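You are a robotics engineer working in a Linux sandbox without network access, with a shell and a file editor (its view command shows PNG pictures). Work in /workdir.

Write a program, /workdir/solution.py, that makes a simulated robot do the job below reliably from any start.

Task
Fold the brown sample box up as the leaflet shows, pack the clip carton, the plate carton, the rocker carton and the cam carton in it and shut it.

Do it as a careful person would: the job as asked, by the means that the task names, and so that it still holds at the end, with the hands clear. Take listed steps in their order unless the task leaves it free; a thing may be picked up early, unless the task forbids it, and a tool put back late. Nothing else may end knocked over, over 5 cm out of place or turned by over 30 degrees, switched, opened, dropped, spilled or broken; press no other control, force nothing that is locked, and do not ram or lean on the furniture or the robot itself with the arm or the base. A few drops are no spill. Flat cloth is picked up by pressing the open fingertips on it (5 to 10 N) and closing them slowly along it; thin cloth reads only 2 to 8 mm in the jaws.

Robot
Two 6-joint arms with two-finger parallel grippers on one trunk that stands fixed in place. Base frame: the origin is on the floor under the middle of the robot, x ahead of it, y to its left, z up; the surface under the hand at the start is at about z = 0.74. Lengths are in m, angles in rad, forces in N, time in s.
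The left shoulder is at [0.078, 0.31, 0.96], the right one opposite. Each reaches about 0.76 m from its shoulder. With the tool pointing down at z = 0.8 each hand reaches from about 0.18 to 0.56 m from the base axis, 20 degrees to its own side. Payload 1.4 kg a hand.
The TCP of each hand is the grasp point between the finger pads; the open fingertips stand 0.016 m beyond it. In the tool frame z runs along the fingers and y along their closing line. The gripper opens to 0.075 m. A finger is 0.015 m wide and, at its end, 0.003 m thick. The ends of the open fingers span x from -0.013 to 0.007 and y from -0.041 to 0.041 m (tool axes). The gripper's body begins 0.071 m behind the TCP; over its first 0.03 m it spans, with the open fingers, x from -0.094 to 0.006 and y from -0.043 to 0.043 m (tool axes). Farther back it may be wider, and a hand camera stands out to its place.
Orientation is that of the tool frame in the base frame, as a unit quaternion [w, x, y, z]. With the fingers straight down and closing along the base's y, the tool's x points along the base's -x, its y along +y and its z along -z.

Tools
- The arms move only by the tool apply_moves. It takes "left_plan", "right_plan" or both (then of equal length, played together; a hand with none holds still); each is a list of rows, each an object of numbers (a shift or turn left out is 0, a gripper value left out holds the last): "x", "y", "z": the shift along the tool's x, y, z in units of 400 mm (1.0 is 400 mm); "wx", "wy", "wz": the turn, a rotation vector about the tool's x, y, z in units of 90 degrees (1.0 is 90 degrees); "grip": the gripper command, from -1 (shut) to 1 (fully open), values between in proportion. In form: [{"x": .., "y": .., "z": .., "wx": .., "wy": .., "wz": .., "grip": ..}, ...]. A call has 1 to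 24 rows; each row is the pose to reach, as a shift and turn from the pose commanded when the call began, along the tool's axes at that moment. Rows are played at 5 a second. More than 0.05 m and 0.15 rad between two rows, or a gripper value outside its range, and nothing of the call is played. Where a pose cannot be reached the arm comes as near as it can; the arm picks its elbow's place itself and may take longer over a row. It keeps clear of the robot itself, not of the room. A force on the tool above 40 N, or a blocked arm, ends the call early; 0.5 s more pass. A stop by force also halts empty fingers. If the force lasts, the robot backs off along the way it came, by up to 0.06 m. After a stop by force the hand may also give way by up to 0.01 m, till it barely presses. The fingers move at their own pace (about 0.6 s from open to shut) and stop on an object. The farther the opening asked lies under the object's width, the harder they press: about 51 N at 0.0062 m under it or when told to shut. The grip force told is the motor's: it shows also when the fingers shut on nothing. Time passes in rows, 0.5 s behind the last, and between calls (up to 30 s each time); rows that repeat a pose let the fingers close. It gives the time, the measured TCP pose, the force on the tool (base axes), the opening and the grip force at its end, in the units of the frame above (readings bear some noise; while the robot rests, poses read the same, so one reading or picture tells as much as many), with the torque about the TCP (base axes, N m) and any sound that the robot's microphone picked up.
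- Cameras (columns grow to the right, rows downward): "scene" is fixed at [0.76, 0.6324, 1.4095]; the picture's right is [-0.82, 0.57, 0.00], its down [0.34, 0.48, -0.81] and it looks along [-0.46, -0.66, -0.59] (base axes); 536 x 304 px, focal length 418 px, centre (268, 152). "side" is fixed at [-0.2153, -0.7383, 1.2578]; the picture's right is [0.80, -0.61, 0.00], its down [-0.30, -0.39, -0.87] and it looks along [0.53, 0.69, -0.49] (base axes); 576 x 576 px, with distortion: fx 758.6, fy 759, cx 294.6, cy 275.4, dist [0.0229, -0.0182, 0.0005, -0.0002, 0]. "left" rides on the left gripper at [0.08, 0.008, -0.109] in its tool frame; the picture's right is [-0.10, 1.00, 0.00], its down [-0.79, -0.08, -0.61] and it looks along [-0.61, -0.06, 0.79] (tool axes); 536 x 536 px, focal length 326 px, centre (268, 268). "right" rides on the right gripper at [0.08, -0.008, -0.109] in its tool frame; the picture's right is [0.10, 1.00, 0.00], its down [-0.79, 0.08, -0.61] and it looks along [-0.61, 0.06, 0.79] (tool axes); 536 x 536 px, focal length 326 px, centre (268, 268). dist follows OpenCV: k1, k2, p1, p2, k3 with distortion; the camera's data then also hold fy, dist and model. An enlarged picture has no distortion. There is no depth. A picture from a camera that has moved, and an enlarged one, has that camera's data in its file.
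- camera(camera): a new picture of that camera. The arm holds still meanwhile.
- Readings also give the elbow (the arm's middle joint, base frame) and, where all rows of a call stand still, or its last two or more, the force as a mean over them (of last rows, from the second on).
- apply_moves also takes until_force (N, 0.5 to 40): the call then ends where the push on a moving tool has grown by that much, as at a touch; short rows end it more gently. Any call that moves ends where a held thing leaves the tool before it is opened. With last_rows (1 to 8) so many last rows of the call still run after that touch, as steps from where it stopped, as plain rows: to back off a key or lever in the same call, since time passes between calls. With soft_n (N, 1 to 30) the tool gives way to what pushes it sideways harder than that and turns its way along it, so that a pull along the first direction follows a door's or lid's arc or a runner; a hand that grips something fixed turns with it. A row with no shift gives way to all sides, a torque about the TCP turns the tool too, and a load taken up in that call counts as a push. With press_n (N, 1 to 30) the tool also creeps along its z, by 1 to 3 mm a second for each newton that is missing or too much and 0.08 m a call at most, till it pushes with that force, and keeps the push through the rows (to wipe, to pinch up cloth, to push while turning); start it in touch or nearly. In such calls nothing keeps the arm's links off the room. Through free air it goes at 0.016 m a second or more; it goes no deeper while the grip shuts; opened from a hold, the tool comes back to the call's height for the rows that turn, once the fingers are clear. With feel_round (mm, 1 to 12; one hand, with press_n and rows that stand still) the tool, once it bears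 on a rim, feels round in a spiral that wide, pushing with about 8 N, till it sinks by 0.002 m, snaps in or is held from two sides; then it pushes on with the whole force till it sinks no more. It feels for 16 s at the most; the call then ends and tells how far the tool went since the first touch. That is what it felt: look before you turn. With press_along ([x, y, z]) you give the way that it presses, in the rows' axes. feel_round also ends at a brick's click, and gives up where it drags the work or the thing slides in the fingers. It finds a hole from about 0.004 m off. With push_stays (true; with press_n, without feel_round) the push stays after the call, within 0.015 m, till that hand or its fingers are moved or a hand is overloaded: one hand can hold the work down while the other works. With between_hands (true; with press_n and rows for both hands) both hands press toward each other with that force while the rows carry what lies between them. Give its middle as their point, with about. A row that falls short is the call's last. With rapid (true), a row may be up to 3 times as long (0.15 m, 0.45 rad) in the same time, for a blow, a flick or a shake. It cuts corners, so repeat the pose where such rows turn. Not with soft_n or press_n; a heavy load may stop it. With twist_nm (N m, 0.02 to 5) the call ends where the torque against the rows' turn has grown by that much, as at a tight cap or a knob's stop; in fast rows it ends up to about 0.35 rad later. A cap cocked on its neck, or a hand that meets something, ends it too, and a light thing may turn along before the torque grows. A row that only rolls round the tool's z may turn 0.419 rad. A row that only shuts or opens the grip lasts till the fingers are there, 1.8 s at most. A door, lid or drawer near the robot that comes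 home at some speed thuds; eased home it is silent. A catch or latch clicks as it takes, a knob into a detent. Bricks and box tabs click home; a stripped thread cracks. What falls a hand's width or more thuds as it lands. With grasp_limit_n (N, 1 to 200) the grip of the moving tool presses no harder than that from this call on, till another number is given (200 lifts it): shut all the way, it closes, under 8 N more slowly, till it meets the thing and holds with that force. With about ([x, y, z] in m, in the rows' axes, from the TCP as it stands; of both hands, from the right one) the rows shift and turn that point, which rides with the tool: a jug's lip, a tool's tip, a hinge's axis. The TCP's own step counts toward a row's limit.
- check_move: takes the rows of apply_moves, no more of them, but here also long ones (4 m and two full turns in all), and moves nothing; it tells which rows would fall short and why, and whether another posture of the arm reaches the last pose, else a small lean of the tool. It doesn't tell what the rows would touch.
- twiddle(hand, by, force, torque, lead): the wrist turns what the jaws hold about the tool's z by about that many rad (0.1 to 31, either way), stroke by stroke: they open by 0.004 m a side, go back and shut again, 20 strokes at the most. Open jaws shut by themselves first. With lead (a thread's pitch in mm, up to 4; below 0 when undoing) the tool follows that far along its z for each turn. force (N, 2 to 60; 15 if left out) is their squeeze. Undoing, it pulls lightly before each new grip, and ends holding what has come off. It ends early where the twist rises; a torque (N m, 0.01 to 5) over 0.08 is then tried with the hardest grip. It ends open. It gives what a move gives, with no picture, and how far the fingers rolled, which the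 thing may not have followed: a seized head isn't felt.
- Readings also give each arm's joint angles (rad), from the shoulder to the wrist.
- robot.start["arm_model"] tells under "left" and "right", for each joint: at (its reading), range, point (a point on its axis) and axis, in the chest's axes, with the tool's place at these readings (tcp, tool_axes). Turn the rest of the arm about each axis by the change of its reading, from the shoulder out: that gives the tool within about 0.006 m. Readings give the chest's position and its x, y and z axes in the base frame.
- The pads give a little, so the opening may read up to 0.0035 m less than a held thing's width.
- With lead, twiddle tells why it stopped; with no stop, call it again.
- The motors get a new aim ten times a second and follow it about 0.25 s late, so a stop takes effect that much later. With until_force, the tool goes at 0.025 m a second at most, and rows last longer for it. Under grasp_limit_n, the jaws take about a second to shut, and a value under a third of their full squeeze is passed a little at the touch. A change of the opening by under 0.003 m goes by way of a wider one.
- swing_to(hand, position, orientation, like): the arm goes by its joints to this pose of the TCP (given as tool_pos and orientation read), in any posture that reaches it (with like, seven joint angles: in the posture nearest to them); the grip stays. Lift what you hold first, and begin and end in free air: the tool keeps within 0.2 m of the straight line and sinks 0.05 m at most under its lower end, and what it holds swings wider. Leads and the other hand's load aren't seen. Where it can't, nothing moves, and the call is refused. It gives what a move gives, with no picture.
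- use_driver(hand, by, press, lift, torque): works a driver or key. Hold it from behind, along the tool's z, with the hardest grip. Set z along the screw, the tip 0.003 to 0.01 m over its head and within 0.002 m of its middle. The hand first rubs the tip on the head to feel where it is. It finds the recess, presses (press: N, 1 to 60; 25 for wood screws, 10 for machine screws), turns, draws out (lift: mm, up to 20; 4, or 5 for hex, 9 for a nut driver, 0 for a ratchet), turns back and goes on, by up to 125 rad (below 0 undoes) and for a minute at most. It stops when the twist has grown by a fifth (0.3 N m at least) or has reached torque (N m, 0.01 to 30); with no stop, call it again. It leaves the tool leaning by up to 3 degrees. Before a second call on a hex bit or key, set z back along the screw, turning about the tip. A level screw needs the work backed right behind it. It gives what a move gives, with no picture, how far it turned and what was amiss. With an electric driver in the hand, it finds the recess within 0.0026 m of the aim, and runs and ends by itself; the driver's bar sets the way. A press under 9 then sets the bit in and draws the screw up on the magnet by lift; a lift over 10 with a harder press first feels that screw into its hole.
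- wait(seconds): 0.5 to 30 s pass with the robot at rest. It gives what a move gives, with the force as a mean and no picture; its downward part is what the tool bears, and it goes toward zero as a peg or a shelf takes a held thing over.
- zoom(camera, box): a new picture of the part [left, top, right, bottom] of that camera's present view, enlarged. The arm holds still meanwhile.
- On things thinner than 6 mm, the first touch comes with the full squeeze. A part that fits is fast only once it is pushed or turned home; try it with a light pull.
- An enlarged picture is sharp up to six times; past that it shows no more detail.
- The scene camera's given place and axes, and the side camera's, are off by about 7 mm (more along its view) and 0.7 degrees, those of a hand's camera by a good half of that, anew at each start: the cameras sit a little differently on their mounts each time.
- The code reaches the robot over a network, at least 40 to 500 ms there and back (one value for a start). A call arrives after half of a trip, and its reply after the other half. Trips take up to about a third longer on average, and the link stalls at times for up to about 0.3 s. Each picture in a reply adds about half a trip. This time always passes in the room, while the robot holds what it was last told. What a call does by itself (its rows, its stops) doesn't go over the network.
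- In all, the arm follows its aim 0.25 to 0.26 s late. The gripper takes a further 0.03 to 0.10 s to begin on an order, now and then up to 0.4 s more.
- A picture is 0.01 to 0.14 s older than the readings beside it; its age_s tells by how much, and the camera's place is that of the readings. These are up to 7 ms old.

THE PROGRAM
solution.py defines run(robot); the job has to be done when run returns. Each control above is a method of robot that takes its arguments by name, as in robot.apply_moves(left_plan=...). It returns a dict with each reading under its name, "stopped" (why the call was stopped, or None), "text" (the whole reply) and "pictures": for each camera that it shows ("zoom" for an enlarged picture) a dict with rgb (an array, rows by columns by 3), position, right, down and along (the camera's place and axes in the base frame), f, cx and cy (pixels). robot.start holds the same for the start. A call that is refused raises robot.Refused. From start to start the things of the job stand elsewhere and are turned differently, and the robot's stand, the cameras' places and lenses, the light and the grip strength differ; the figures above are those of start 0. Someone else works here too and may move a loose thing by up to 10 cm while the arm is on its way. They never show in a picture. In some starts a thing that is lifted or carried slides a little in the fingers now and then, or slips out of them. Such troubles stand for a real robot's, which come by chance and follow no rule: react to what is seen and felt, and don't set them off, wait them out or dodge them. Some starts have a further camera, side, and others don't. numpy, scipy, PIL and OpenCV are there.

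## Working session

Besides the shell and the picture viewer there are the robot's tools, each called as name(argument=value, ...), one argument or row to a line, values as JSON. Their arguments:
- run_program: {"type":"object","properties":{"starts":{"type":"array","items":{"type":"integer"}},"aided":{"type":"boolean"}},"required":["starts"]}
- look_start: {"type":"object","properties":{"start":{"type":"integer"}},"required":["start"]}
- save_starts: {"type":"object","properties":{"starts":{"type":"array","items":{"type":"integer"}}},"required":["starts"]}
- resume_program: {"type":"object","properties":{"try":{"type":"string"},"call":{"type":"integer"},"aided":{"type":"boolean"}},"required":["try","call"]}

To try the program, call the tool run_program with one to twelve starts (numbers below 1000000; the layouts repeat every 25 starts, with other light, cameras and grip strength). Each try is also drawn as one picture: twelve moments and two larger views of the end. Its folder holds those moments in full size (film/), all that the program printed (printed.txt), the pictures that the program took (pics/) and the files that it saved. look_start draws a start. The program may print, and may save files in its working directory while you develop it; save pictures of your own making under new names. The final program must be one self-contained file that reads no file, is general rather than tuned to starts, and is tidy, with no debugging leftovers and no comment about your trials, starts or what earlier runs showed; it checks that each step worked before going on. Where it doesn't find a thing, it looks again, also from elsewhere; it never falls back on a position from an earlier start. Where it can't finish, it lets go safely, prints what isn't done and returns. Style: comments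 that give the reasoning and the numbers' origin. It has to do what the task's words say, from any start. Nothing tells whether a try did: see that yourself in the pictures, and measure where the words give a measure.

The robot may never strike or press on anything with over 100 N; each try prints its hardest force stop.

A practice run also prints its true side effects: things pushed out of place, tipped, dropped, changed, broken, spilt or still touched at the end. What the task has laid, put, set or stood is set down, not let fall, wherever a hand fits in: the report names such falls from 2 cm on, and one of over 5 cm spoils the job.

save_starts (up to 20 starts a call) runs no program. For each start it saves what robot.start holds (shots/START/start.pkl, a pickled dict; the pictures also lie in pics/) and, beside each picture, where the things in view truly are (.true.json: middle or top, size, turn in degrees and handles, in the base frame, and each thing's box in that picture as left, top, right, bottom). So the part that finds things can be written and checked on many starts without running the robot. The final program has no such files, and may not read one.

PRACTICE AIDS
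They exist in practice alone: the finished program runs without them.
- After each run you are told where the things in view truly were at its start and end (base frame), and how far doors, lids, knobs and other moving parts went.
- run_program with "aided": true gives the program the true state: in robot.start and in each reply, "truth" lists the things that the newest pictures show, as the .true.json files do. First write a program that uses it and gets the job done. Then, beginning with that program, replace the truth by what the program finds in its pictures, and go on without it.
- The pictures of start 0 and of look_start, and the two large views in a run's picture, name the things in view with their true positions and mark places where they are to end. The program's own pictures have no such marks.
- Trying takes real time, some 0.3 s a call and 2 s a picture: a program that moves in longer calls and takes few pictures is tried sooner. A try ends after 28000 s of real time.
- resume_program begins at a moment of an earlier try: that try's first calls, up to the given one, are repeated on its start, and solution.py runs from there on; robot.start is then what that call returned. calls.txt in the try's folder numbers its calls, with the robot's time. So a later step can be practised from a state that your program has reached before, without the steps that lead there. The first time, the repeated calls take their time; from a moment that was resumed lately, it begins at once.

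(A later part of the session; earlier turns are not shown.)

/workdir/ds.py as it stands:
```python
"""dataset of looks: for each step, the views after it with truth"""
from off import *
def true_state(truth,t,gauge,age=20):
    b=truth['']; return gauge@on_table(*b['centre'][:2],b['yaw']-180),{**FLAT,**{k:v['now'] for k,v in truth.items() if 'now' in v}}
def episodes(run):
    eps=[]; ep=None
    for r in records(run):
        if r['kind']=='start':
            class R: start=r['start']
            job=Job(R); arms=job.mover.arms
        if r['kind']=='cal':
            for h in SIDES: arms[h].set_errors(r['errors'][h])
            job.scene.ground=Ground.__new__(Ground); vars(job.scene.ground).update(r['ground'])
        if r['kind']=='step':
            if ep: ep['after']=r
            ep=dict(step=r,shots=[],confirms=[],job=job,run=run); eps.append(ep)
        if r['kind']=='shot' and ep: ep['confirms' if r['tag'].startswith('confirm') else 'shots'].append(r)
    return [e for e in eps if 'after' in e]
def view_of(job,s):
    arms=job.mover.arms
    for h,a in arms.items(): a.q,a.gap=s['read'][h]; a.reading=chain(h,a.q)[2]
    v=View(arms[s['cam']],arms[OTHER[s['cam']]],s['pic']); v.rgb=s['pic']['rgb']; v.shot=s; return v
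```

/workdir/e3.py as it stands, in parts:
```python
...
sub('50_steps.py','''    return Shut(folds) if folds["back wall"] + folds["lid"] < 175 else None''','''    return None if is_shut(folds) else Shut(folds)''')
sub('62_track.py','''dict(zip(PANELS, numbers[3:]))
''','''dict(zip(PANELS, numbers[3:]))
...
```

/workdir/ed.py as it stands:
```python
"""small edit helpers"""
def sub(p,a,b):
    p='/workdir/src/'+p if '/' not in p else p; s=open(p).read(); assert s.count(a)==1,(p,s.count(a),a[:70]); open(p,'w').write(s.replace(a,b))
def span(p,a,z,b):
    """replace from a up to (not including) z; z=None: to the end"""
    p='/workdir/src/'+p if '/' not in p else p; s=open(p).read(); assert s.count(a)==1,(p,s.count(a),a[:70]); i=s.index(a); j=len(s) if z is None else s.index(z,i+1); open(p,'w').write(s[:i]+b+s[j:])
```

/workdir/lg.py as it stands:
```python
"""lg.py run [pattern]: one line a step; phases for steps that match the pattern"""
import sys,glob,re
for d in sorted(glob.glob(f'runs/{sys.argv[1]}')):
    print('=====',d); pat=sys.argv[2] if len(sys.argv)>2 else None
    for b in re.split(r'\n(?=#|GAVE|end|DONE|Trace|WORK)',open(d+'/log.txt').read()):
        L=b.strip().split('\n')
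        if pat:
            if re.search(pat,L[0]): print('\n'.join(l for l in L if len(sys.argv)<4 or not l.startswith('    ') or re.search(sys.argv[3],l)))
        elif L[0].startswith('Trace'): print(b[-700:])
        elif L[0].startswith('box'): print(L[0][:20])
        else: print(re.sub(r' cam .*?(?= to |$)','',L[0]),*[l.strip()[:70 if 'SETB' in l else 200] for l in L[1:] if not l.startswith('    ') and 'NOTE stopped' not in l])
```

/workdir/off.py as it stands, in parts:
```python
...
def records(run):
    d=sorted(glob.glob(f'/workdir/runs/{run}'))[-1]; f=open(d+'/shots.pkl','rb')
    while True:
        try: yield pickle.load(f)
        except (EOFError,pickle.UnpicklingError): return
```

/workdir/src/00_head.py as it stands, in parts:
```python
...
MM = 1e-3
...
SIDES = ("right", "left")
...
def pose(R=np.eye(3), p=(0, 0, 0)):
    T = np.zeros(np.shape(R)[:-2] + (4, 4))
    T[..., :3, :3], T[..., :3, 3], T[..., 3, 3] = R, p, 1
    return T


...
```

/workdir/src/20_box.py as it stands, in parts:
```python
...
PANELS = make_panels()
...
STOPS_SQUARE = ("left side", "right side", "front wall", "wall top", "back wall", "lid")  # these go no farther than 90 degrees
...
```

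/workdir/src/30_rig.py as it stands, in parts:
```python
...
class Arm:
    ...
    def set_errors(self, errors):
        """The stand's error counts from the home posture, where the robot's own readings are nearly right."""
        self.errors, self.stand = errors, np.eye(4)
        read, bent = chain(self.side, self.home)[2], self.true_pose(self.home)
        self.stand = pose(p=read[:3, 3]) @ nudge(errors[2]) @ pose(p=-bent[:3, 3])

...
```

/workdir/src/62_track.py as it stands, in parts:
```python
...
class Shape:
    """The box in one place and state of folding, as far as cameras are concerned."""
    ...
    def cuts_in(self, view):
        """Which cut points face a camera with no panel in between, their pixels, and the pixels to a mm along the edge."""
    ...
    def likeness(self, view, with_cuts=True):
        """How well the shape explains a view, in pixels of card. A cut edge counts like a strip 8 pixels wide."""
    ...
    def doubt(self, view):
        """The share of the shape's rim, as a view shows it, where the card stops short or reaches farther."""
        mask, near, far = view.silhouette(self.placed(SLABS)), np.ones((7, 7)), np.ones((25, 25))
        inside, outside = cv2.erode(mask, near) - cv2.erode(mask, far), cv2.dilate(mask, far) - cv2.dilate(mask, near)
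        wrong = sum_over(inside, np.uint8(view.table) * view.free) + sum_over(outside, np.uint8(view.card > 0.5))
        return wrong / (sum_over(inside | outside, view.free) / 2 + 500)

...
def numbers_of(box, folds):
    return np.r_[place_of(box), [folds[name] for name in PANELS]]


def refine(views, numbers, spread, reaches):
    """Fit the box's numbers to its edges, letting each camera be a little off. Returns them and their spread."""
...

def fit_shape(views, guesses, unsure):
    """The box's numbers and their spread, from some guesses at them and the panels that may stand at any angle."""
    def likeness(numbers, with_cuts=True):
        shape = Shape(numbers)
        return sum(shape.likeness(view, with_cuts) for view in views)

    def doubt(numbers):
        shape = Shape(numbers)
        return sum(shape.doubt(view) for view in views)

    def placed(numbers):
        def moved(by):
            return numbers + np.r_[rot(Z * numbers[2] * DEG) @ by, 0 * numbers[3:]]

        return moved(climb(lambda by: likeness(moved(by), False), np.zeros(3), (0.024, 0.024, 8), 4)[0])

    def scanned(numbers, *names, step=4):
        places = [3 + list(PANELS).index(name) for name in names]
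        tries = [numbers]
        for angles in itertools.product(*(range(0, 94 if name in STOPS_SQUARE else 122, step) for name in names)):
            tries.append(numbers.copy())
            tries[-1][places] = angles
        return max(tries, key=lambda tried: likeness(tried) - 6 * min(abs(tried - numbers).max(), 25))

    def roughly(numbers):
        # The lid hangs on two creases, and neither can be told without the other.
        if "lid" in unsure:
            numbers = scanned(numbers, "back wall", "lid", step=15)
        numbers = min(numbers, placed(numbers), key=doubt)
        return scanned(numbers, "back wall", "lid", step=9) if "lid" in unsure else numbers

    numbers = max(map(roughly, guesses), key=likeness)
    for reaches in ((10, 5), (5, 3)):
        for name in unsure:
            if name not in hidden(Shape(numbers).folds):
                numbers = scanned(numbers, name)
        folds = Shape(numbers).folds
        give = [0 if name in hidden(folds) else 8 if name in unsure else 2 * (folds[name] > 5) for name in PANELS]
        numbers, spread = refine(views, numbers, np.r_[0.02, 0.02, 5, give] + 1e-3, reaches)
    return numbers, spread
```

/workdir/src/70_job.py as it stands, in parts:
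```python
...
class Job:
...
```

resume_program(
  try="059_start107",
  call=747,
  aided=true,
)

```text
start 107: the program ran to its end; ended at 1341 s after 39 calls; force stops 0; side effects: none; picture: runs/063_start107/film.png
truly, at the start (base frame, m): brown sample box middle [0.391, -0.185, 0.741], turned 169.0 degrees; clip carton middle [0.47, 0.06, 0.75], turned 67.0 degrees; brown sample box inside top [0.39, -0.187, 0.743], turned 169.0 degrees; plate carton middle [0.387, 0.057, 0.75], turned 42.0 degrees; rocker carton middle [0.602, 0.137, 0.75], turned -176.0 degrees; cam carton middle [0.457, 0.147, 0.75], turned -68.0 degrees; brown sample box right side middle [0.294, -0.166, 0.741], turned to -0.0 degrees (shut 90.0, open 0.0); brown sample box right front ear middle [0.314, -0.066, 0.741], turned to -0.0 degrees (shut 90.0, open 0.0); module grid middle [0.37, 0.58, 0.744], turned -89.0 degrees; cap nut middle [0.365, 0.41, 0.748], turned -90.0 degrees; brown sample box front wall middle [0.41, -0.088, 0.741], turned to -0.0 degrees (shut 90.0, open 0.0); brown sample box wall top middle [0.415, -0.063, 0.741], turned to 0.0 degrees (shut 90.0, open 0.0); lamp lens middle [0.43, 0.41, 0.746], turned -90.0 degrees; brown sample box inner wall middle [0.42, -0.038, 0.741], turned to 0.0 degrees (shut 90.0, open 0.0); back box middle [0.485, 0.58, 0.774], turned -90.0 degrees; brown sample box right back ear middle [0.274, -0.263, 0.741], turned to 0.0 degrees (shut 90.0, open 0.0)
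truly, at the end (base frame, m): brown sample box middle [0.414, -0.086, 0.741], turned 176.0 degrees; clip carton middle [0.381, -0.058, 0.753], turned 176.0 degrees; brown sample box inside top [0.414, -0.088, 0.743], turned 176.0 degrees; plate carton middle [0.444, -0.062, 0.753], turned -5.0 degrees; rocker carton middle [0.441, -0.119, 0.753], turned 175.0 degrees; cam carton middle [0.378, -0.115, 0.753], turned -5.0 degrees; brown sample box lid flap middle [0.41, -0.142, 0.927], turned to 39.0 degrees (shut 90.0, open 0.0); brown sample box right lid wing middle [0.337, -0.151, 0.845], turned to 90.0 degrees (shut 90.0, open 0.0); brown sample box lid middle [0.408, -0.173, 0.847], turned to 51.8 degrees (shut 90.0, open 0.0); brown sample box left lid wing middle [0.481, -0.161, 0.845], turned to 90.2 degrees (shut 90.0, open 0.0); brown sample box wall top middle [0.419, -0.013, 0.787], turned to 76.9 degrees (shut 90.0, open 0.0); brown sample box right back ear middle [0.357, -0.156, 0.764], turned to 88.3 degrees (shut 90.0, open 0.0); brown sample box front wall middle [0.419, -0.01, 0.764], turned to 89.5 degrees (shut 90.0, open 0.0); brown sample box inner wall middle [0.419, -0.017, 0.766], turned to 101.9 degrees (shut 90.0, open 0.0); brown sample box right side middle [0.337, -0.081, 0.764], turned to 88.8 degrees (shut 90.0, open 0.0); brown sample box back wall middle [0.408, -0.177, 0.759], turned to 51.8 degrees (shut 90.0, open 0.0)
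truly, parts that move: brown sample box right side turns from 90 (shut) to 0 (open) degrees: -0 at the start, -0 to 88.8 on the way, 88.8 at the end; brown sample box right front ear turns from 90 (shut) to 0 (open) degrees: -0 at the start, -0 to 89.6 on the way, 89.6 at the end; brown sample box front wall turns from 90 (shut) to 0 (open) degrees: -0 at the start, -0 to 89.5 on the way, 89.5 at the end; brown sample box wall top turns from 90 (shut) to 0 (open) degrees: 0 at the start, 0 to 77.8 on the way, 76.9 at the end; brown sample box inner wall turns from 90 (shut) to 0 (open) degrees: 0 at the start, 0 to 101.9 on the way, 101.9 at the end; brown sample box right back ear turns from 90 (shut) to 0 (open) degrees: 0 at the start, 0 to 90.4 on the way, 88.3 at the end; brown sample box left back ear turns from 90 (shut) to 0 (open) degrees: 92.7 at the start, 88.5 to 92.7 on the way, 88.5 at the end; brown sample box left side turns from 90 (shut) to 0 (open) degrees: 88.7 at the start, 88.7 to 88.9 on the way, 88.9 at the end
```

```bash
cd /workdir && python3 lg.py '063*' Shut | cut -c1-150 | head -30; cat > own.py <<'E'
from off import *
ims=[cv2.resize(r['pic']['rgb'][...,::-1],(330,330),interpolation=cv2.INTER_AREA) for a in sys.argv[1:] for r in records(a) if r['kind']=='shot' and r['tag'].startswith('own')][:8]
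ims+=[ims[0]*0]*(-len(ims)%4); cv2.imwrite('v/m.png',np.vstack([np.hstack(ims[i:i+4]) for i in range(0,len(ims),4)]))
E
python3 own.py 063_start107
```

```text
===== runs/063_start107
#750 Shut lid r17 cam 167 lean 44>-120 x-49 | cam 180 lean 55>90 x76 
    down: err 1,-2,3 gap 75/75 sq 0 F -1,0,2 
    raise: err -2,1,-1 gap 60/60 sq 0 F -4,-4,-1 
    over: err 1,4,0 gap 75/75 sq 0 F -1,-1,2 
    wings: err -1,4,-2 gap 75/75 sq 0 F -4,-5,-1 {Lside: 89, lid: 54, wall top: 78, inner wall: 101, front wall: 90} 
        along 111/112 {lid: 54, lid flap: 56}
    lower: err -1,-2,0 gap 75/75 sq 0 F 1,2,1 {lid: 60} 
        along 108/111 {lid: 60, lid flap: 56}
    curl: err -1,-4,-1 gap 37/38 sq 0 F 2,5,0 {lid: 70, lid flap: 82} box 3,-10,1
        along 117/111 {lid: 69, lid flap: 80}
    tuck: err 1,-3,4 gap 38/36 sq 0 F 1,4,1 {lid: 82, lid flap: 69} box 3,-11,1
        along 120/111 {lid: 82, lid flap: 69}
    enter: err -1,-2,-4 gap 47/48 sq 0 F 3,2,1 {lid: 86, lid flap: 46} box 3,-12,1
        along 121/111 {lid: 86, lid flap: 46}
    home: err -1,-3,2 gap 47/48 sq 0 F -2,-1,7 {lid flap: 17} box 3,-12,1
        along 121/111 {lid: 88, lid flap: 17}
    hover: err -1,-2,-3 gap 75/75 sq 0 F 1,-1,0 {lid: 74, lid flap: 38} box 3,-12,1
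        along 119/111 {lid: 74, lid flap: 38}
    leave: err 0,1,-3 gap 75/75 sq 0 F -1,-1,-1 
    look 2: [0.01, 0.0] [0.9 1  0.1] [(52, (1.2)), (52, (1.2)), (39, (0.7))]
  => 416,-88,-4 {back wall: 52, lid: 52, lid flap: 39, Llid wing: 95} TRUE {Rback ear: 88, Llid wing: 90}
GAVE UP too many (Shut, lid)
```

View /workdir/v/m.png

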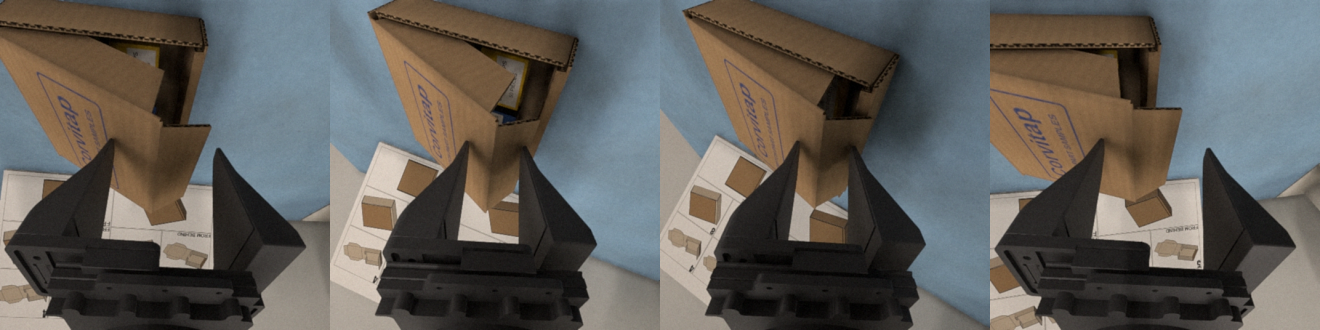

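```bash
cd /workdir && cat > e5.py <<'E'
from ed import *
T='62_track.py'
span(T,'def fit_shape(views','    def doubt(numbers):','''def likeness(views, numbers, with_cuts=True):
    shape = Shape(numbers)
    return sum(shape.likeness(view, with_cuts) for view in views)


def scanned(views, numbers, *names, step=4):
    """The numbers with those angles of some panels that suit the views best."""
    places = [3 + list(PANELS).index(name) for name in names]
    tries = [numbers]
    for angles in itertools.product(*(range(0, 94 if name in STOPS_SQUARE else 122, step) for name in names)):
        tries.append(numbers.copy())
        tries[-1][places] = angles
    return max(tries, key=lambda tried: likeness(views, tried) - 6 * min(abs(tried - numbers).max(), 25))


def fit_lid(view, box, folds):
    """The folds of a box whose lid is on its way down, from the view of the hand that is on the lid."""
    def moved(ahead, lid, flap):
        return numbers_of(box @ pose(p=Y * ahead * MM), {**folds, "back wall": 88, "lid": lid, "lid flap": flap})

    tries = itertools.starmap(moved, itertools.product((-12, -6, 0, 6), range(58, 91, 4), range(30, 121, 6)))
    numbers = max(tries, key=lambda tried: likeness([view], tried))
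    spread = np.r_[0.004, 0.004, 1.5, [5 if name in ("back wall", "lid", "lid flap") else 0.01 for name in PANELS]]
    for reaches in ((14, 8), (6, 3)):
        numbers = refine([view], scanned([view], numbers, "lid flap", step=2), spread, reaches)[0]
    return Shape(numbers).folds


def fit_shape(views, guesses, unsure):
    """The box's numbers and their spread, from some guesses at them and the panels that may stand at any angle."""
''')
span(T,'    def scanned(numbers, *names, step=4):','    def roughly','')
sub(T,'likeness(moved(by), False)','likeness(views, moved(by), False)')
sub(T,'scanned(numbers, "back wall", "lid", step=15)','scanned(views, numbers, "back wall", "lid", step=15)')
sub(T,'scanned(numbers, "back wall", "lid", step=9)','scanned(views, numbers, "back wall", "lid", step=9)')
sub(T,'key=likeness)','key=lambda tried: likeness(views, tried))')
sub(T,'scanned(numbers, name)','scanned(views, numbers, name)')
E
python3 e5.py; cat > t41.py <<'E'
from ds import *
import off
ims=[]; _r=off.refine; LAST=[0]
def rf(*a): o=_r(*a); LAST[0]=o[0]; return o
off.refine=rf
for run in sys.argv[1:]:
  for r in records(run):
    if r['kind']=='start':
        class R: start=r['start']
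        job=Job(R)
    if r['kind']=='cal': [job.mover.arms[h].set_errors(r['errors'][h]) for h in SIDES]
    if r['kind']=='shot' and r['tag'].startswith('own'):
        v=view_of(job,r); t=time.time(); f=fit_lid(v,r['box'],r['folds']); K=('back wall','lid','lid flap')
        print(r['tag'],[round(f[k]) for k in K],[round(r['truth'][k]['now']) for k in K[1:]],f'{time.time()-t:.1f}s')
        im=v.rgb[...,::-1].copy(); im[v.free==0]//=2
        for p in Shape(LAST[0]).cuts_in(v)[1]: cv2.circle(im,tuple(np.int32(np.clip(p,-9,999)).tolist()),2,(0,255,0),-1)
        ims.append(cv2.resize(im[:350],(330,216),interpolation=cv2.INTER_AREA))
ims=ims[:12]; ims+=[ims[0]*0]*(-len(ims)%4); cv2.imwrite('v/m.png',np.vstack([np.hstack(ims[i:i+4]) for i in range(0,len(ims),4)]))
E
python3 t41.py 063_start107
```

```text
own lower [93, 58, 62] [60, 56] 1.0s
own curl [86, 68, 0] [69, 80] 1.0s
own tuck [87, 81, 67] [82, 69] 1.0s
own hover [88, 71, 47] [74, 38] 1.0s
```

View /workdir/v/m.png

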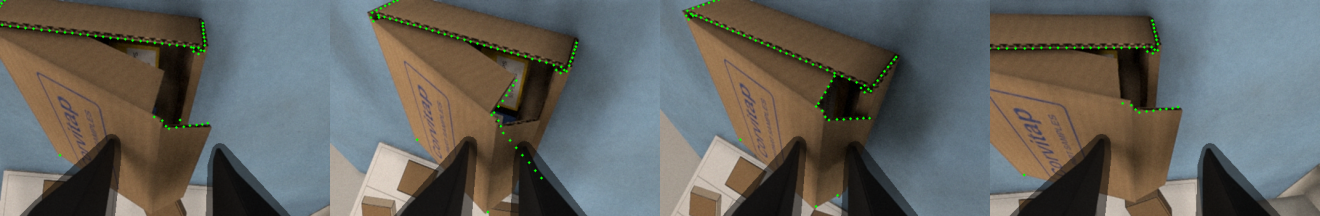

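```bash
cd /workdir && ls && wc -l src/*.py exp/*.py && cat mk.sh
```

```text
__pycache__
cal11.pkl
ds.py
e1.py
e2.py
e3.py
e4.py
e5.py
ed.py
exp
fake.py
last.sh
lg.py
mk.sh
mock.py
mont.py
off.py
old
own.py
pics
res.py
runs
shots
solution.py
src
start0
t0.py
t1.py
t10.py
t11.py
t12.py
t13.py
t14.py
t15.py
t16.py
t17.py
t18.py
t19.py
t2.py
t20.py
t21.py
t22.py
t23.py
t24.py
t3.py
t30.py
t31.py
t32.py
t33.py
t34.py
t35.py
t36.py
t37.py
t4.py
t40.py
t41.py
t5.py
t6.py
t7.py
t8.py
t9.py
tr.py
v
   111 src/00_head.py
   112 src/10_kin.py
   122 src/20_box.py
   188 src/30_rig.py
   185 src/40_plan.py
   521 src/50_steps.py
   333 src/60_sight.py
   165 src/62_track.py
   212 src/65_scene.py
   424 src/70_job.py
     7 exp/aid.py
    23 exp/aid11.py
    77 exp/arm0.py
    50 exp/cal11.py
   102 exp/dev.py
    22 exp/e1.py
    16 exp/e10.py
     5 exp/e11.py
     6 exp/e12.py
    17 exp/e13.py
    11 exp/e14.py
    10 exp/e2.py
    17 exp/e3.py
    15 exp/e4.py
    18 exp/e5.py
    19 exp/e6.py
    33 exp/e7.py
    12 exp/e8.py
     7 exp/e9.py
    35 exp/fit0.py
    72 exp/lib1.py
    23 exp/p1.py
     8 exp/s1.py
     7 exp/state.py
    12 exp/x.py
     8 exp/y.py
  3005 total
#!/bin/bash
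cat "$@" > /workdir/solution.py && python3 -m py_compile /workdir/solution.py
```

```bash
cd /workdir && cat src/00_head.py src/20_box.py src/30_rig.py
```

```text
import contextlib
import functools
import itertools
import math
import re
from collections import namedtuple

import cv2
import numpy as np
from scipy import ndimage, optimize
from scipy.spatial.distance import cdist
from scipy.spatial.transform import Rotation

MM = 1e-3
DEG = math.pi / 180
X, Y, Z = np.eye(3)
SIDES = ("right", "left")
OTHER = {"left": "right", "right": "left"}
TABLE = 0.74


class Setback(Exception):
    """A step did not go as planned; it may be tried again after a new look."""


# ---------------------------------------------------------------- poses (4 x 4 matrices)

def sin(degrees):
    return math.sin(degrees * DEG)


def cos(degrees):
    return math.cos(degrees * DEG)


def unit(v):
    v = np.asarray(v, float)
    return v / np.maximum(np.linalg.norm(v, axis=-1, keepdims=True), 1e-12)


def heading(degrees):
    return np.array([cos(degrees), sin(degrees), 0.0])


def bearing(v):
    return math.atan2(v[1], v[0]) / DEG


def rot(vector):
    """Rotation matrix of a rotation vector."""
    return cv2.Rodrigues(np.asarray(vector, float))[0]


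def rotvec(R):
    return Rotation.from_matrix(R).as_rotvec()


def pose(R=np.eye(3), p=(0, 0, 0)):
    T = np.zeros(np.shape(R)[:-2] + (4, 4))
    T[..., :3, :3], T[..., :3, 3], T[..., 3, 3] = R, p, 1
    return T


def nudge(v):
    """The pose of six numbers: a rotation vector and a shift."""
    return pose(rot(v[:3]), v[3:])


def on_table(x, y, yaw):
    return pose(rot(Z * yaw * DEG), (x, y, TABLE))


def place_of(T):
    return np.array([T[0, 3], T[1, 3], bearing(T[:, 0])])


def turned(point, vector):
    """A turn about an axis through a point."""
    R = rot(vector)
    return pose(R, point - R @ point)


def inv(T):
    return np.linalg.inv(T)


def apply(T, points):
    return np.asarray(points, float) @ T[:3, :3].T + T[:3, 3]


def blend(A, B, t):
    """The pose a fraction t of the way from A to B."""
    turn = rotvec(A[:3, :3].T @ B[:3, :3])
    return pose(A[:3, :3] @ rot(t * turn), A[:3, 3] + t * (B[:3, 3] - A[:3, 3]))


def apart(A, B):
    """Distance and angle between two poses."""
    c = (np.trace(A[:3, :3].T @ B[:3, :3]) - 1) / 2
    return np.linalg.norm(A[:3, 3] - B[:3, 3]), math.acos(min(1.0, max(-1.0, c)))


def wrap(degrees, period=360):
    return (degrees + period / 2) % period - period / 2


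def block_distance(points, low, high):
    """How far points lie outside an axis-parallel block."""
    return np.linalg.norm(np.maximum(np.maximum(low - points, points - high), 0), axis=-1)


# ---------------------------------------------------------------- the box

# The blank as measured in the hand cameras' pictures, in mm. Its frame lies on the table under the middle
# of the base, with y toward the front wall and x toward the left side. A panel has a parent, the direction
# in which it leads away from its crease, where the crease and its far edge lie in that direction, and an outline.
Panel = namedtuple("Panel", "parent out crease edge outline")
CARD = 3.0
HALF_BASE, WALL, LID = 76.5, 45.0, 143.0


def make_panels():
    def both_halves(*half):
        return np.array(half + tuple((-x, y) for x, y in half[::-1]))

    panels = {
        "base": Panel(None, Y, 0, 0, both_halves((76.5, -76.5), (76.5, 76.5))),
        "front wall": Panel("base", Y, 76.5, 121.5, both_halves((76.5, 76.5), (78, 82), (78, 121.5))),
        "wall top": Panel("front wall", Y, 121.5, 128.5, both_halves((73.2, 121.5), (73.2, 128.5))),
        "inner wall": Panel("wall top", Y, 128.5, 170.5, both_halves(
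            (73.2, 128.5), (70.5, 170.5), (59, 170.5), (57, 173.5), (27, 173.5), (25, 170.5))),
        "back wall": Panel("base", -Y, 76.5, 121.5, both_halves((76.5, -121.5), (76.5, -76.5))),
        "lid": Panel("back wall", -Y, 121.5, 264.5, both_halves((72.3, -264.5), (72.3, -121.5))),
        "lid flap": Panel("lid", -Y, 264.5, 301, both_halves((55.7, -301), (67.3, -264.5))),
    }
    for name, s in (("left", 1), ("right", -1)):
        def mirrored(*corners):
            return (np.array(corners) * (s, 1))[::s]

        side = name + " side"
        panels[side] = Panel("base", s * X, 76.5, 121.5, mirrored(
            (76.5, -73.5), (121.5, -73.5), (121.5, 73.5), (76.5, 73.5)))
        panels[name + " front ear"] = Panel(side, Y, 73.5, 131.5, mirrored(
            (79.6, 73.5), (119.5, 73.5), (119.5, 110.6), (110, 131.5), (79.6, 131.5)))
        panels[name + " back ear"] = Panel(side, -Y, 73.5, 125, mirrored(
            (79.6, -73.5), (79.6, -125), (110, -125), (119.5, -105.5), (119.5, -73.5)))
        panels[name + " lid wing"] = Panel("lid", s * X, 72.3, 109.3, mirrored(
            (72.3, -257.3), (109.3, -243.3), (109.3, -168.5), (102, -155.5), (94, -142), (87.7, -134.8),
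            (80.5, -129.7), (72.3, -128)))
    return panels


PANELS = make_panels()
FLAT = dict.fromkeys(PANELS, 0.0)
STOPS_SQUARE = ("left side", "right side", "front wall", "wall top", "back wall", "lid")  # these go no farther than 90 degrees


def is_locked(folds):
    """A front wall that isn't locked springs back to some 50 degrees."""
    return folds["front wall"] > 80


def is_shut(folds):
    return folds["back wall"] + folds["lid"] > 174


def loose(folds):
    """The panels that have been bent and can still move."""
    return [name for name in PANELS if folds[name] > 5 and (not is_locked(folds) or "lid" in name or name == "back wall")]


def hidden(folds):
    """The panels that can't be seen for others."""
    names = ["wall top", "inner wall", "left front ear", "right front ear"] * bool(is_locked(folds))
    return names + ["left back ear", "right back ear", "left lid wing", "right lid wing", "lid flap"] * bool(is_shut(folds))


def panel_poses(folds):
    """For each panel, the pose that takes it from the flat blank to where these fold angles put it."""
    poses = {None: np.eye(4)}
    for name, panel in PANELS.items():
        hinge = (panel.out * panel.crease + Z * CARD / 2) * MM
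        axis = np.array([panel.out[1], -panel.out[0], 0])
        poses[name] = poses[panel.parent] @ turned(hinge, axis * folds[name] * DEG)
    del poses[None]
    return poses


def box_distance(points, folds):
    """How far points in the box frame lie from the panels that stand up."""
    distance = np.full(points.shape[:-1], 1.0)
    for name, T in panel_poses(folds).items():
        if T[2, 2] < cos(8):
            outline = PANELS[name].outline
            low, high = np.r_[outline.min(0), 0] * MM, np.r_[outline.max(0), CARD] * MM
            distance = np.minimum(distance, block_distance(apply(inv(T), points), low, high))
    return distance


def slab(outline, low, high):
    """The corners (m) of a plate with this outline (mm), first its lower face and then its upper one."""
    return np.array([np.c_[outline, np.full(len(outline), z)] for z in (low, high)]) * MM


SLABS = {name: slab(panel.outline, 0, CARD) for name, panel in PANELS.items()}


def edge_points(corners):
    """Points about 5 mm apart along a slab's edges, each with a second one a little farther along its edge."""
    pairs = []
    for a, b in zip(corners.reshape(-1, 3), np.roll(corners, -1, 1).reshape(-1, 3)):
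        n = int(np.linalg.norm(b - a) / 0.005)
        pairs += [a + (i + 0.5) / n * (b - a) + np.outer((0, MM), unit(b - a)) for i in range(n)]
    return np.array(pairs)


EDGES = {name: edge_points(corners) for name, corners in SLABS.items()}


def folded(box, folds, points=SLABS):
    """Each panel's corners, or other points of it, as they lie in the room."""
    return [apply(box @ T, points[name].reshape(-1, 3)) for name, T in panel_poses(folds).items()]


CARTON = np.array([54.0, 42.0, 20.0])
SLOTS = ((-32, -32), (32, -32), (32, 22), (-32, 22))  # they leave room for the fingers, the wings and the flap
CARTON_CORNERS = slab(np.array([(1, 1), (1, -1), (-1, -1), (-1, 1)]) * CARTON[:2] / 2, 0, CARTON[2]).reshape(-1, 3)


def carton_distance(centres, radii, carton):
    return block_distance(apply(inv(carton), centres), CARTON_CORNERS.min(0), CARTON_CORNERS.max(0)) - radii


# ---------------------------------------------------------------- driving the arms

# One pose of a motion: the tool's pose, the opening expected and the one asked for (mm), and the force
# that the hand is to push with (N) at a point of the tool.
Key = namedtuple("Key", "T gap grip force at")


def key(R, point, place, gap, grip=None, force=(0, 0, 0), at=None):
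    """The tool turned by R, with its point (mm, tool frame) at a place (mm)."""
    T = pose(R, (np.asarray(place, float) - R @ point) * MM)
    return Key(T, gap, gap if grip is None else grip, np.asarray(force, float),
               np.asarray(point if at is None else at, float) * MM)


def stacked(keys):
    """Many keys as one whose fields are arrays."""
    return Key(*map(np.array, zip(*keys)))


def raised(k, height):
    """A key lifted by so many mm, with no force."""
    return k._replace(T=pose(p=Z * height * MM) @ k.T, force=np.zeros(3))


def facing(camera_side, lean=0.0, toward=None):
    """Tool axes with the fingers down and the camera toward a bearing, the hand leaning toward another."""
    x = heading(camera_side)
    tipped = rot(np.cross(Z, heading(camera_side if toward is None else toward)) * lean * DEG)
    return tipped @ np.array([x, np.cross(-Z, x), -Z]).T


def foremost(points, direction):
    """The point that lies farthest in a direction, or the mean of those within a millimetre or so of it."""
    weights = np.exp(points @ direction - (points @ direction).max())
    return weights @ points / weights.sum()


def lowest_corner(R, gap):
    return foremost(np.array([(x, s * (gap / 2 + 1.5), TIP) for x in (-7, 7) for s in (-1, 1)]), -R[2])


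def finger_points(R, gap, height):
    """Points along the fingers' outer edges (mm, tool frame), up to so far above their lowest one."""
    back = np.arange(0, 60, 2)
    points = np.vstack([np.c_[x, s * (gap / 2 + 2 + 0.2 * back), TIP - back] for x in (7 + 0 * back, -8 - 0.78 * back) for s in (-1, 1)])
    return points[points @ R[2] < (points @ R[2]).min() + height]


# An arm's errors, in rad and m. Rows: the joints' offsets, their sag per N m of load, the pose of the arm's stand,
# and that of the camera's mount. This type of arm leans back by a degree, and its wrist's joints are the soft ones.
USUAL_ERRORS = np.array([[0] * 6, [0, 0.6, 0.4, 8, 15, 15], [0, -18, 0, 0, 0, -1], [0] * 6]) / 1000
ERROR_SPREAD = np.array([[6, 16, 16, 36, 30, 40], [1, 1, 2, 5, 15, 70], [8, 6, 4, 2, 2, 2.5], [7, 6, 6, 3, 3, 6]]) / 1000


class Arm:
    """What is known of one arm: its last command, and how its true pose differs from the one it reads."""

    def __init__(self, side, start):
        self.side = side
        # The readings count some of the left arm's joints the other way, and have a dummy in third place.
        self.signs = np.array((-1, 1, 1, 1, -1, -1) if side == "left" else (1,) * 6)
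        self.zeros = np.array((0, 0, 0, 0, math.pi / 2, 0))
        self.home = joints_for(side, pose(facing(180), ARM_BASE[side] + (0.3, 0, -0.11)))
        self.set_errors(USUAL_ERRORS)
        self.read(start)
        self.command, self.grip = self.reading, self.gap
        picture = start["pictures"][side]
        axes = rot(rotvec(np.array([picture["right"], picture["down"], picture["along"]]).T))
        self.mount = inv(self.reading) @ pose(axes, picture["position"])
        self.focal, self.centre = picture["f"], np.array([picture["cx"], picture["cy"]]) - 0.5

    def read(self, reply):
        if self.side + "_joint angles" in reply:
            self.q = (np.delete(reply[self.side + "_joint angles"], 2) - self.zeros) * self.signs
            self.reading = chain(self.side, self.q)[2]
            self.gap = reply[self.side + "_opening"] / MM
            self.squeeze = reply[self.side + "_gripper_force"]
            self.force = np.array(reply[self.side + "_contact_force"])

    def set_errors(self, errors):
        """The stand's error counts from the home posture, where the robot's own readings are nearly right."""
        self.errors, self.stand = errors, np.eye(4)
        read, bent = chain(self.side, self.home)[2], self.true_pose(self.home)
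        self.stand = pose(p=read[:3, 3]) @ nudge(errors[2]) @ pose(p=-bent[:3, 3])

    def true_pose(self, q):
        offset, sag = self.errors[:2]
        return self.stand @ chain(self.side, q + offset + sag * weight_torques(self.side, q))[2]

    def camera_pose(self, q):
        return self.true_pose(q) @ self.mount @ nudge(self.errors[3])

    def project(self, camera, points):
        """Pixels and depths of points, seen from one pose of the hand's camera or from each of many."""
        local = (points - camera[..., None, :3, 3]) @ camera[..., :3, :3]
        return self.centre + self.focal * local[..., :2] / np.maximum(local[..., 2:], 0.01), local[..., 2]

    @property
    def pose(self):
        return self.true_pose(self.q)

    @property
    def balls(self):
        return balls(self.side, joints_for(self.side, self.pose), self.gap)

    def aim(self, frame, k):
        """The joint angles to command so that the tool truly takes a key and pushes as it says."""
        offset, sag = self.errors[:2]
        T = inv(self.stand) @ frame @ k.T
        q = joints_for(self.side, T)
        push = wind_up(self.side, q, k.force @ frame[:3, :3].T, dot(T[..., :3, :3], k.at[..., None, :]) + T[..., :3, 3])
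        return q - offset - sag * weight_torques(self.side, q) + push


class Rig:
    """The robot's calls. Rows count from the commanded pose, so that pose is kept track of here."""

    def __init__(self, robot):
        self.robot = robot
        self.arms = {side: Arm(side, robot.start) for side in SIDES}
        self.clicks = 0

    def call(self, name, **arguments):
        try:
            reply = getattr(self.robot, name)(**arguments)
        except self.robot.Refused as refusal:
            raise Setback(f"{name} was refused: {refusal}") from None
        for arm in self.arms.values():
            arm.read(reply)
        self.clicks += sum(line.count("click") for line in reply["text"].splitlines() if line.startswith("heard"))
        return reply

    def check(self, sides, reply):
        # A command that is cut short by a little only takes a little off the push.
        if reply["stopped"] or any(float(short) > 0.015 for short in re.findall(r"short by ([\d.]+) m", reply["text"])):
            for arm in map(self.arms.get, sides):
                arm.command, arm.grip = arm.reading, min(arm.grip, arm.gap)
            raise Setback(reply["stopped"] or "a hand fell short")

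    def swing(self, side, q):
        """Go through free air by the joints. The pose is absolute, which also rights the tracked command."""
        arm, T = self.arms[side], chain(side, q)[2]
        x, y, z, w = Rotation.from_matrix(T[:3, :3]).as_quat().tolist()
        try:
            reply = self.call("swing_to", hand=side, position=T[:3, 3].tolist(), orientation=[w, x, y, z],
                              like=np.insert(q * arm.signs + arm.zeros, 2, 0).tolist())
        except Setback:
            self.play({side: [(T, arm.grip) for T in chain(side, np.linspace(arm.q, q, 12)[1:])[2]]}, 30)
        else:
            arm.command = T
            self.check([side], reply)

    def play(self, targets, pace, **options):
        """Take one hand or both through commanded poses with their openings, at most pace mm a row."""
        def rows_needed(A, a, B, b):
            distance, angle = apart(A, B)
            return math.ceil(max(distance / MM / pace, angle / 0.12, abs(b - a) / pace / 2, 1))

        def row(arm, T, grip):
            D = inv(arm.command) @ T
            numbers = np.r_[D[:3, 3] / 0.4, rotvec(D[:3, :3]) / (90 * DEG), np.clip(2 * grip / FULL_GAP - 1, -1, 1)]
            return dict(zip(("x", "y", "z", "wx", "wy", "wz", "grip"), numbers.tolist()))

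        arms, moments = [self.arms[side] for side in targets], []
        stops = [[(arm.command, arm.grip) for arm in arms], *zip(*targets.values())]
        for before, after in zip(stops, stops[1:]):
            legs = [(*a, *b) for a, b in zip(before, after)]
            n = max(rows_needed(*leg) for leg in legs)
            moments += [[(blend(A, B, i / n), a + (b - a) * i / n) for A, a, B, b in legs] for i in range(1, n + 1)]
        for first in range(0, len(moments), 24):
            tracks = dict(zip(arms, zip(*moments[first:first + 24])))
            plans = {arm.side + "_plan": [row(arm, *stop) for stop in track] for arm, track in tracks.items()}
            reply = self.call("apply_moves", **plans, **options)
            for arm, track in tracks.items():
                arm.command, arm.grip = track[-1]
            self.check(targets, reply)

    def go(self, frame, keys, pace=25, **options):
        """Take each hand that is named through its keys."""
        targets = {side: [(chain(side, self.arms[side].aim(frame, k))[2], k.grip) for k in own] for side, own in keys.items()}
        self.play(targets, pace, **options)

    def set_grip(self, side, grip):
        arm = self.arms[side]
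        if abs(arm.grip - grip) > 3:
            self.play({side: [(arm.command, grip)]}, 40)
```

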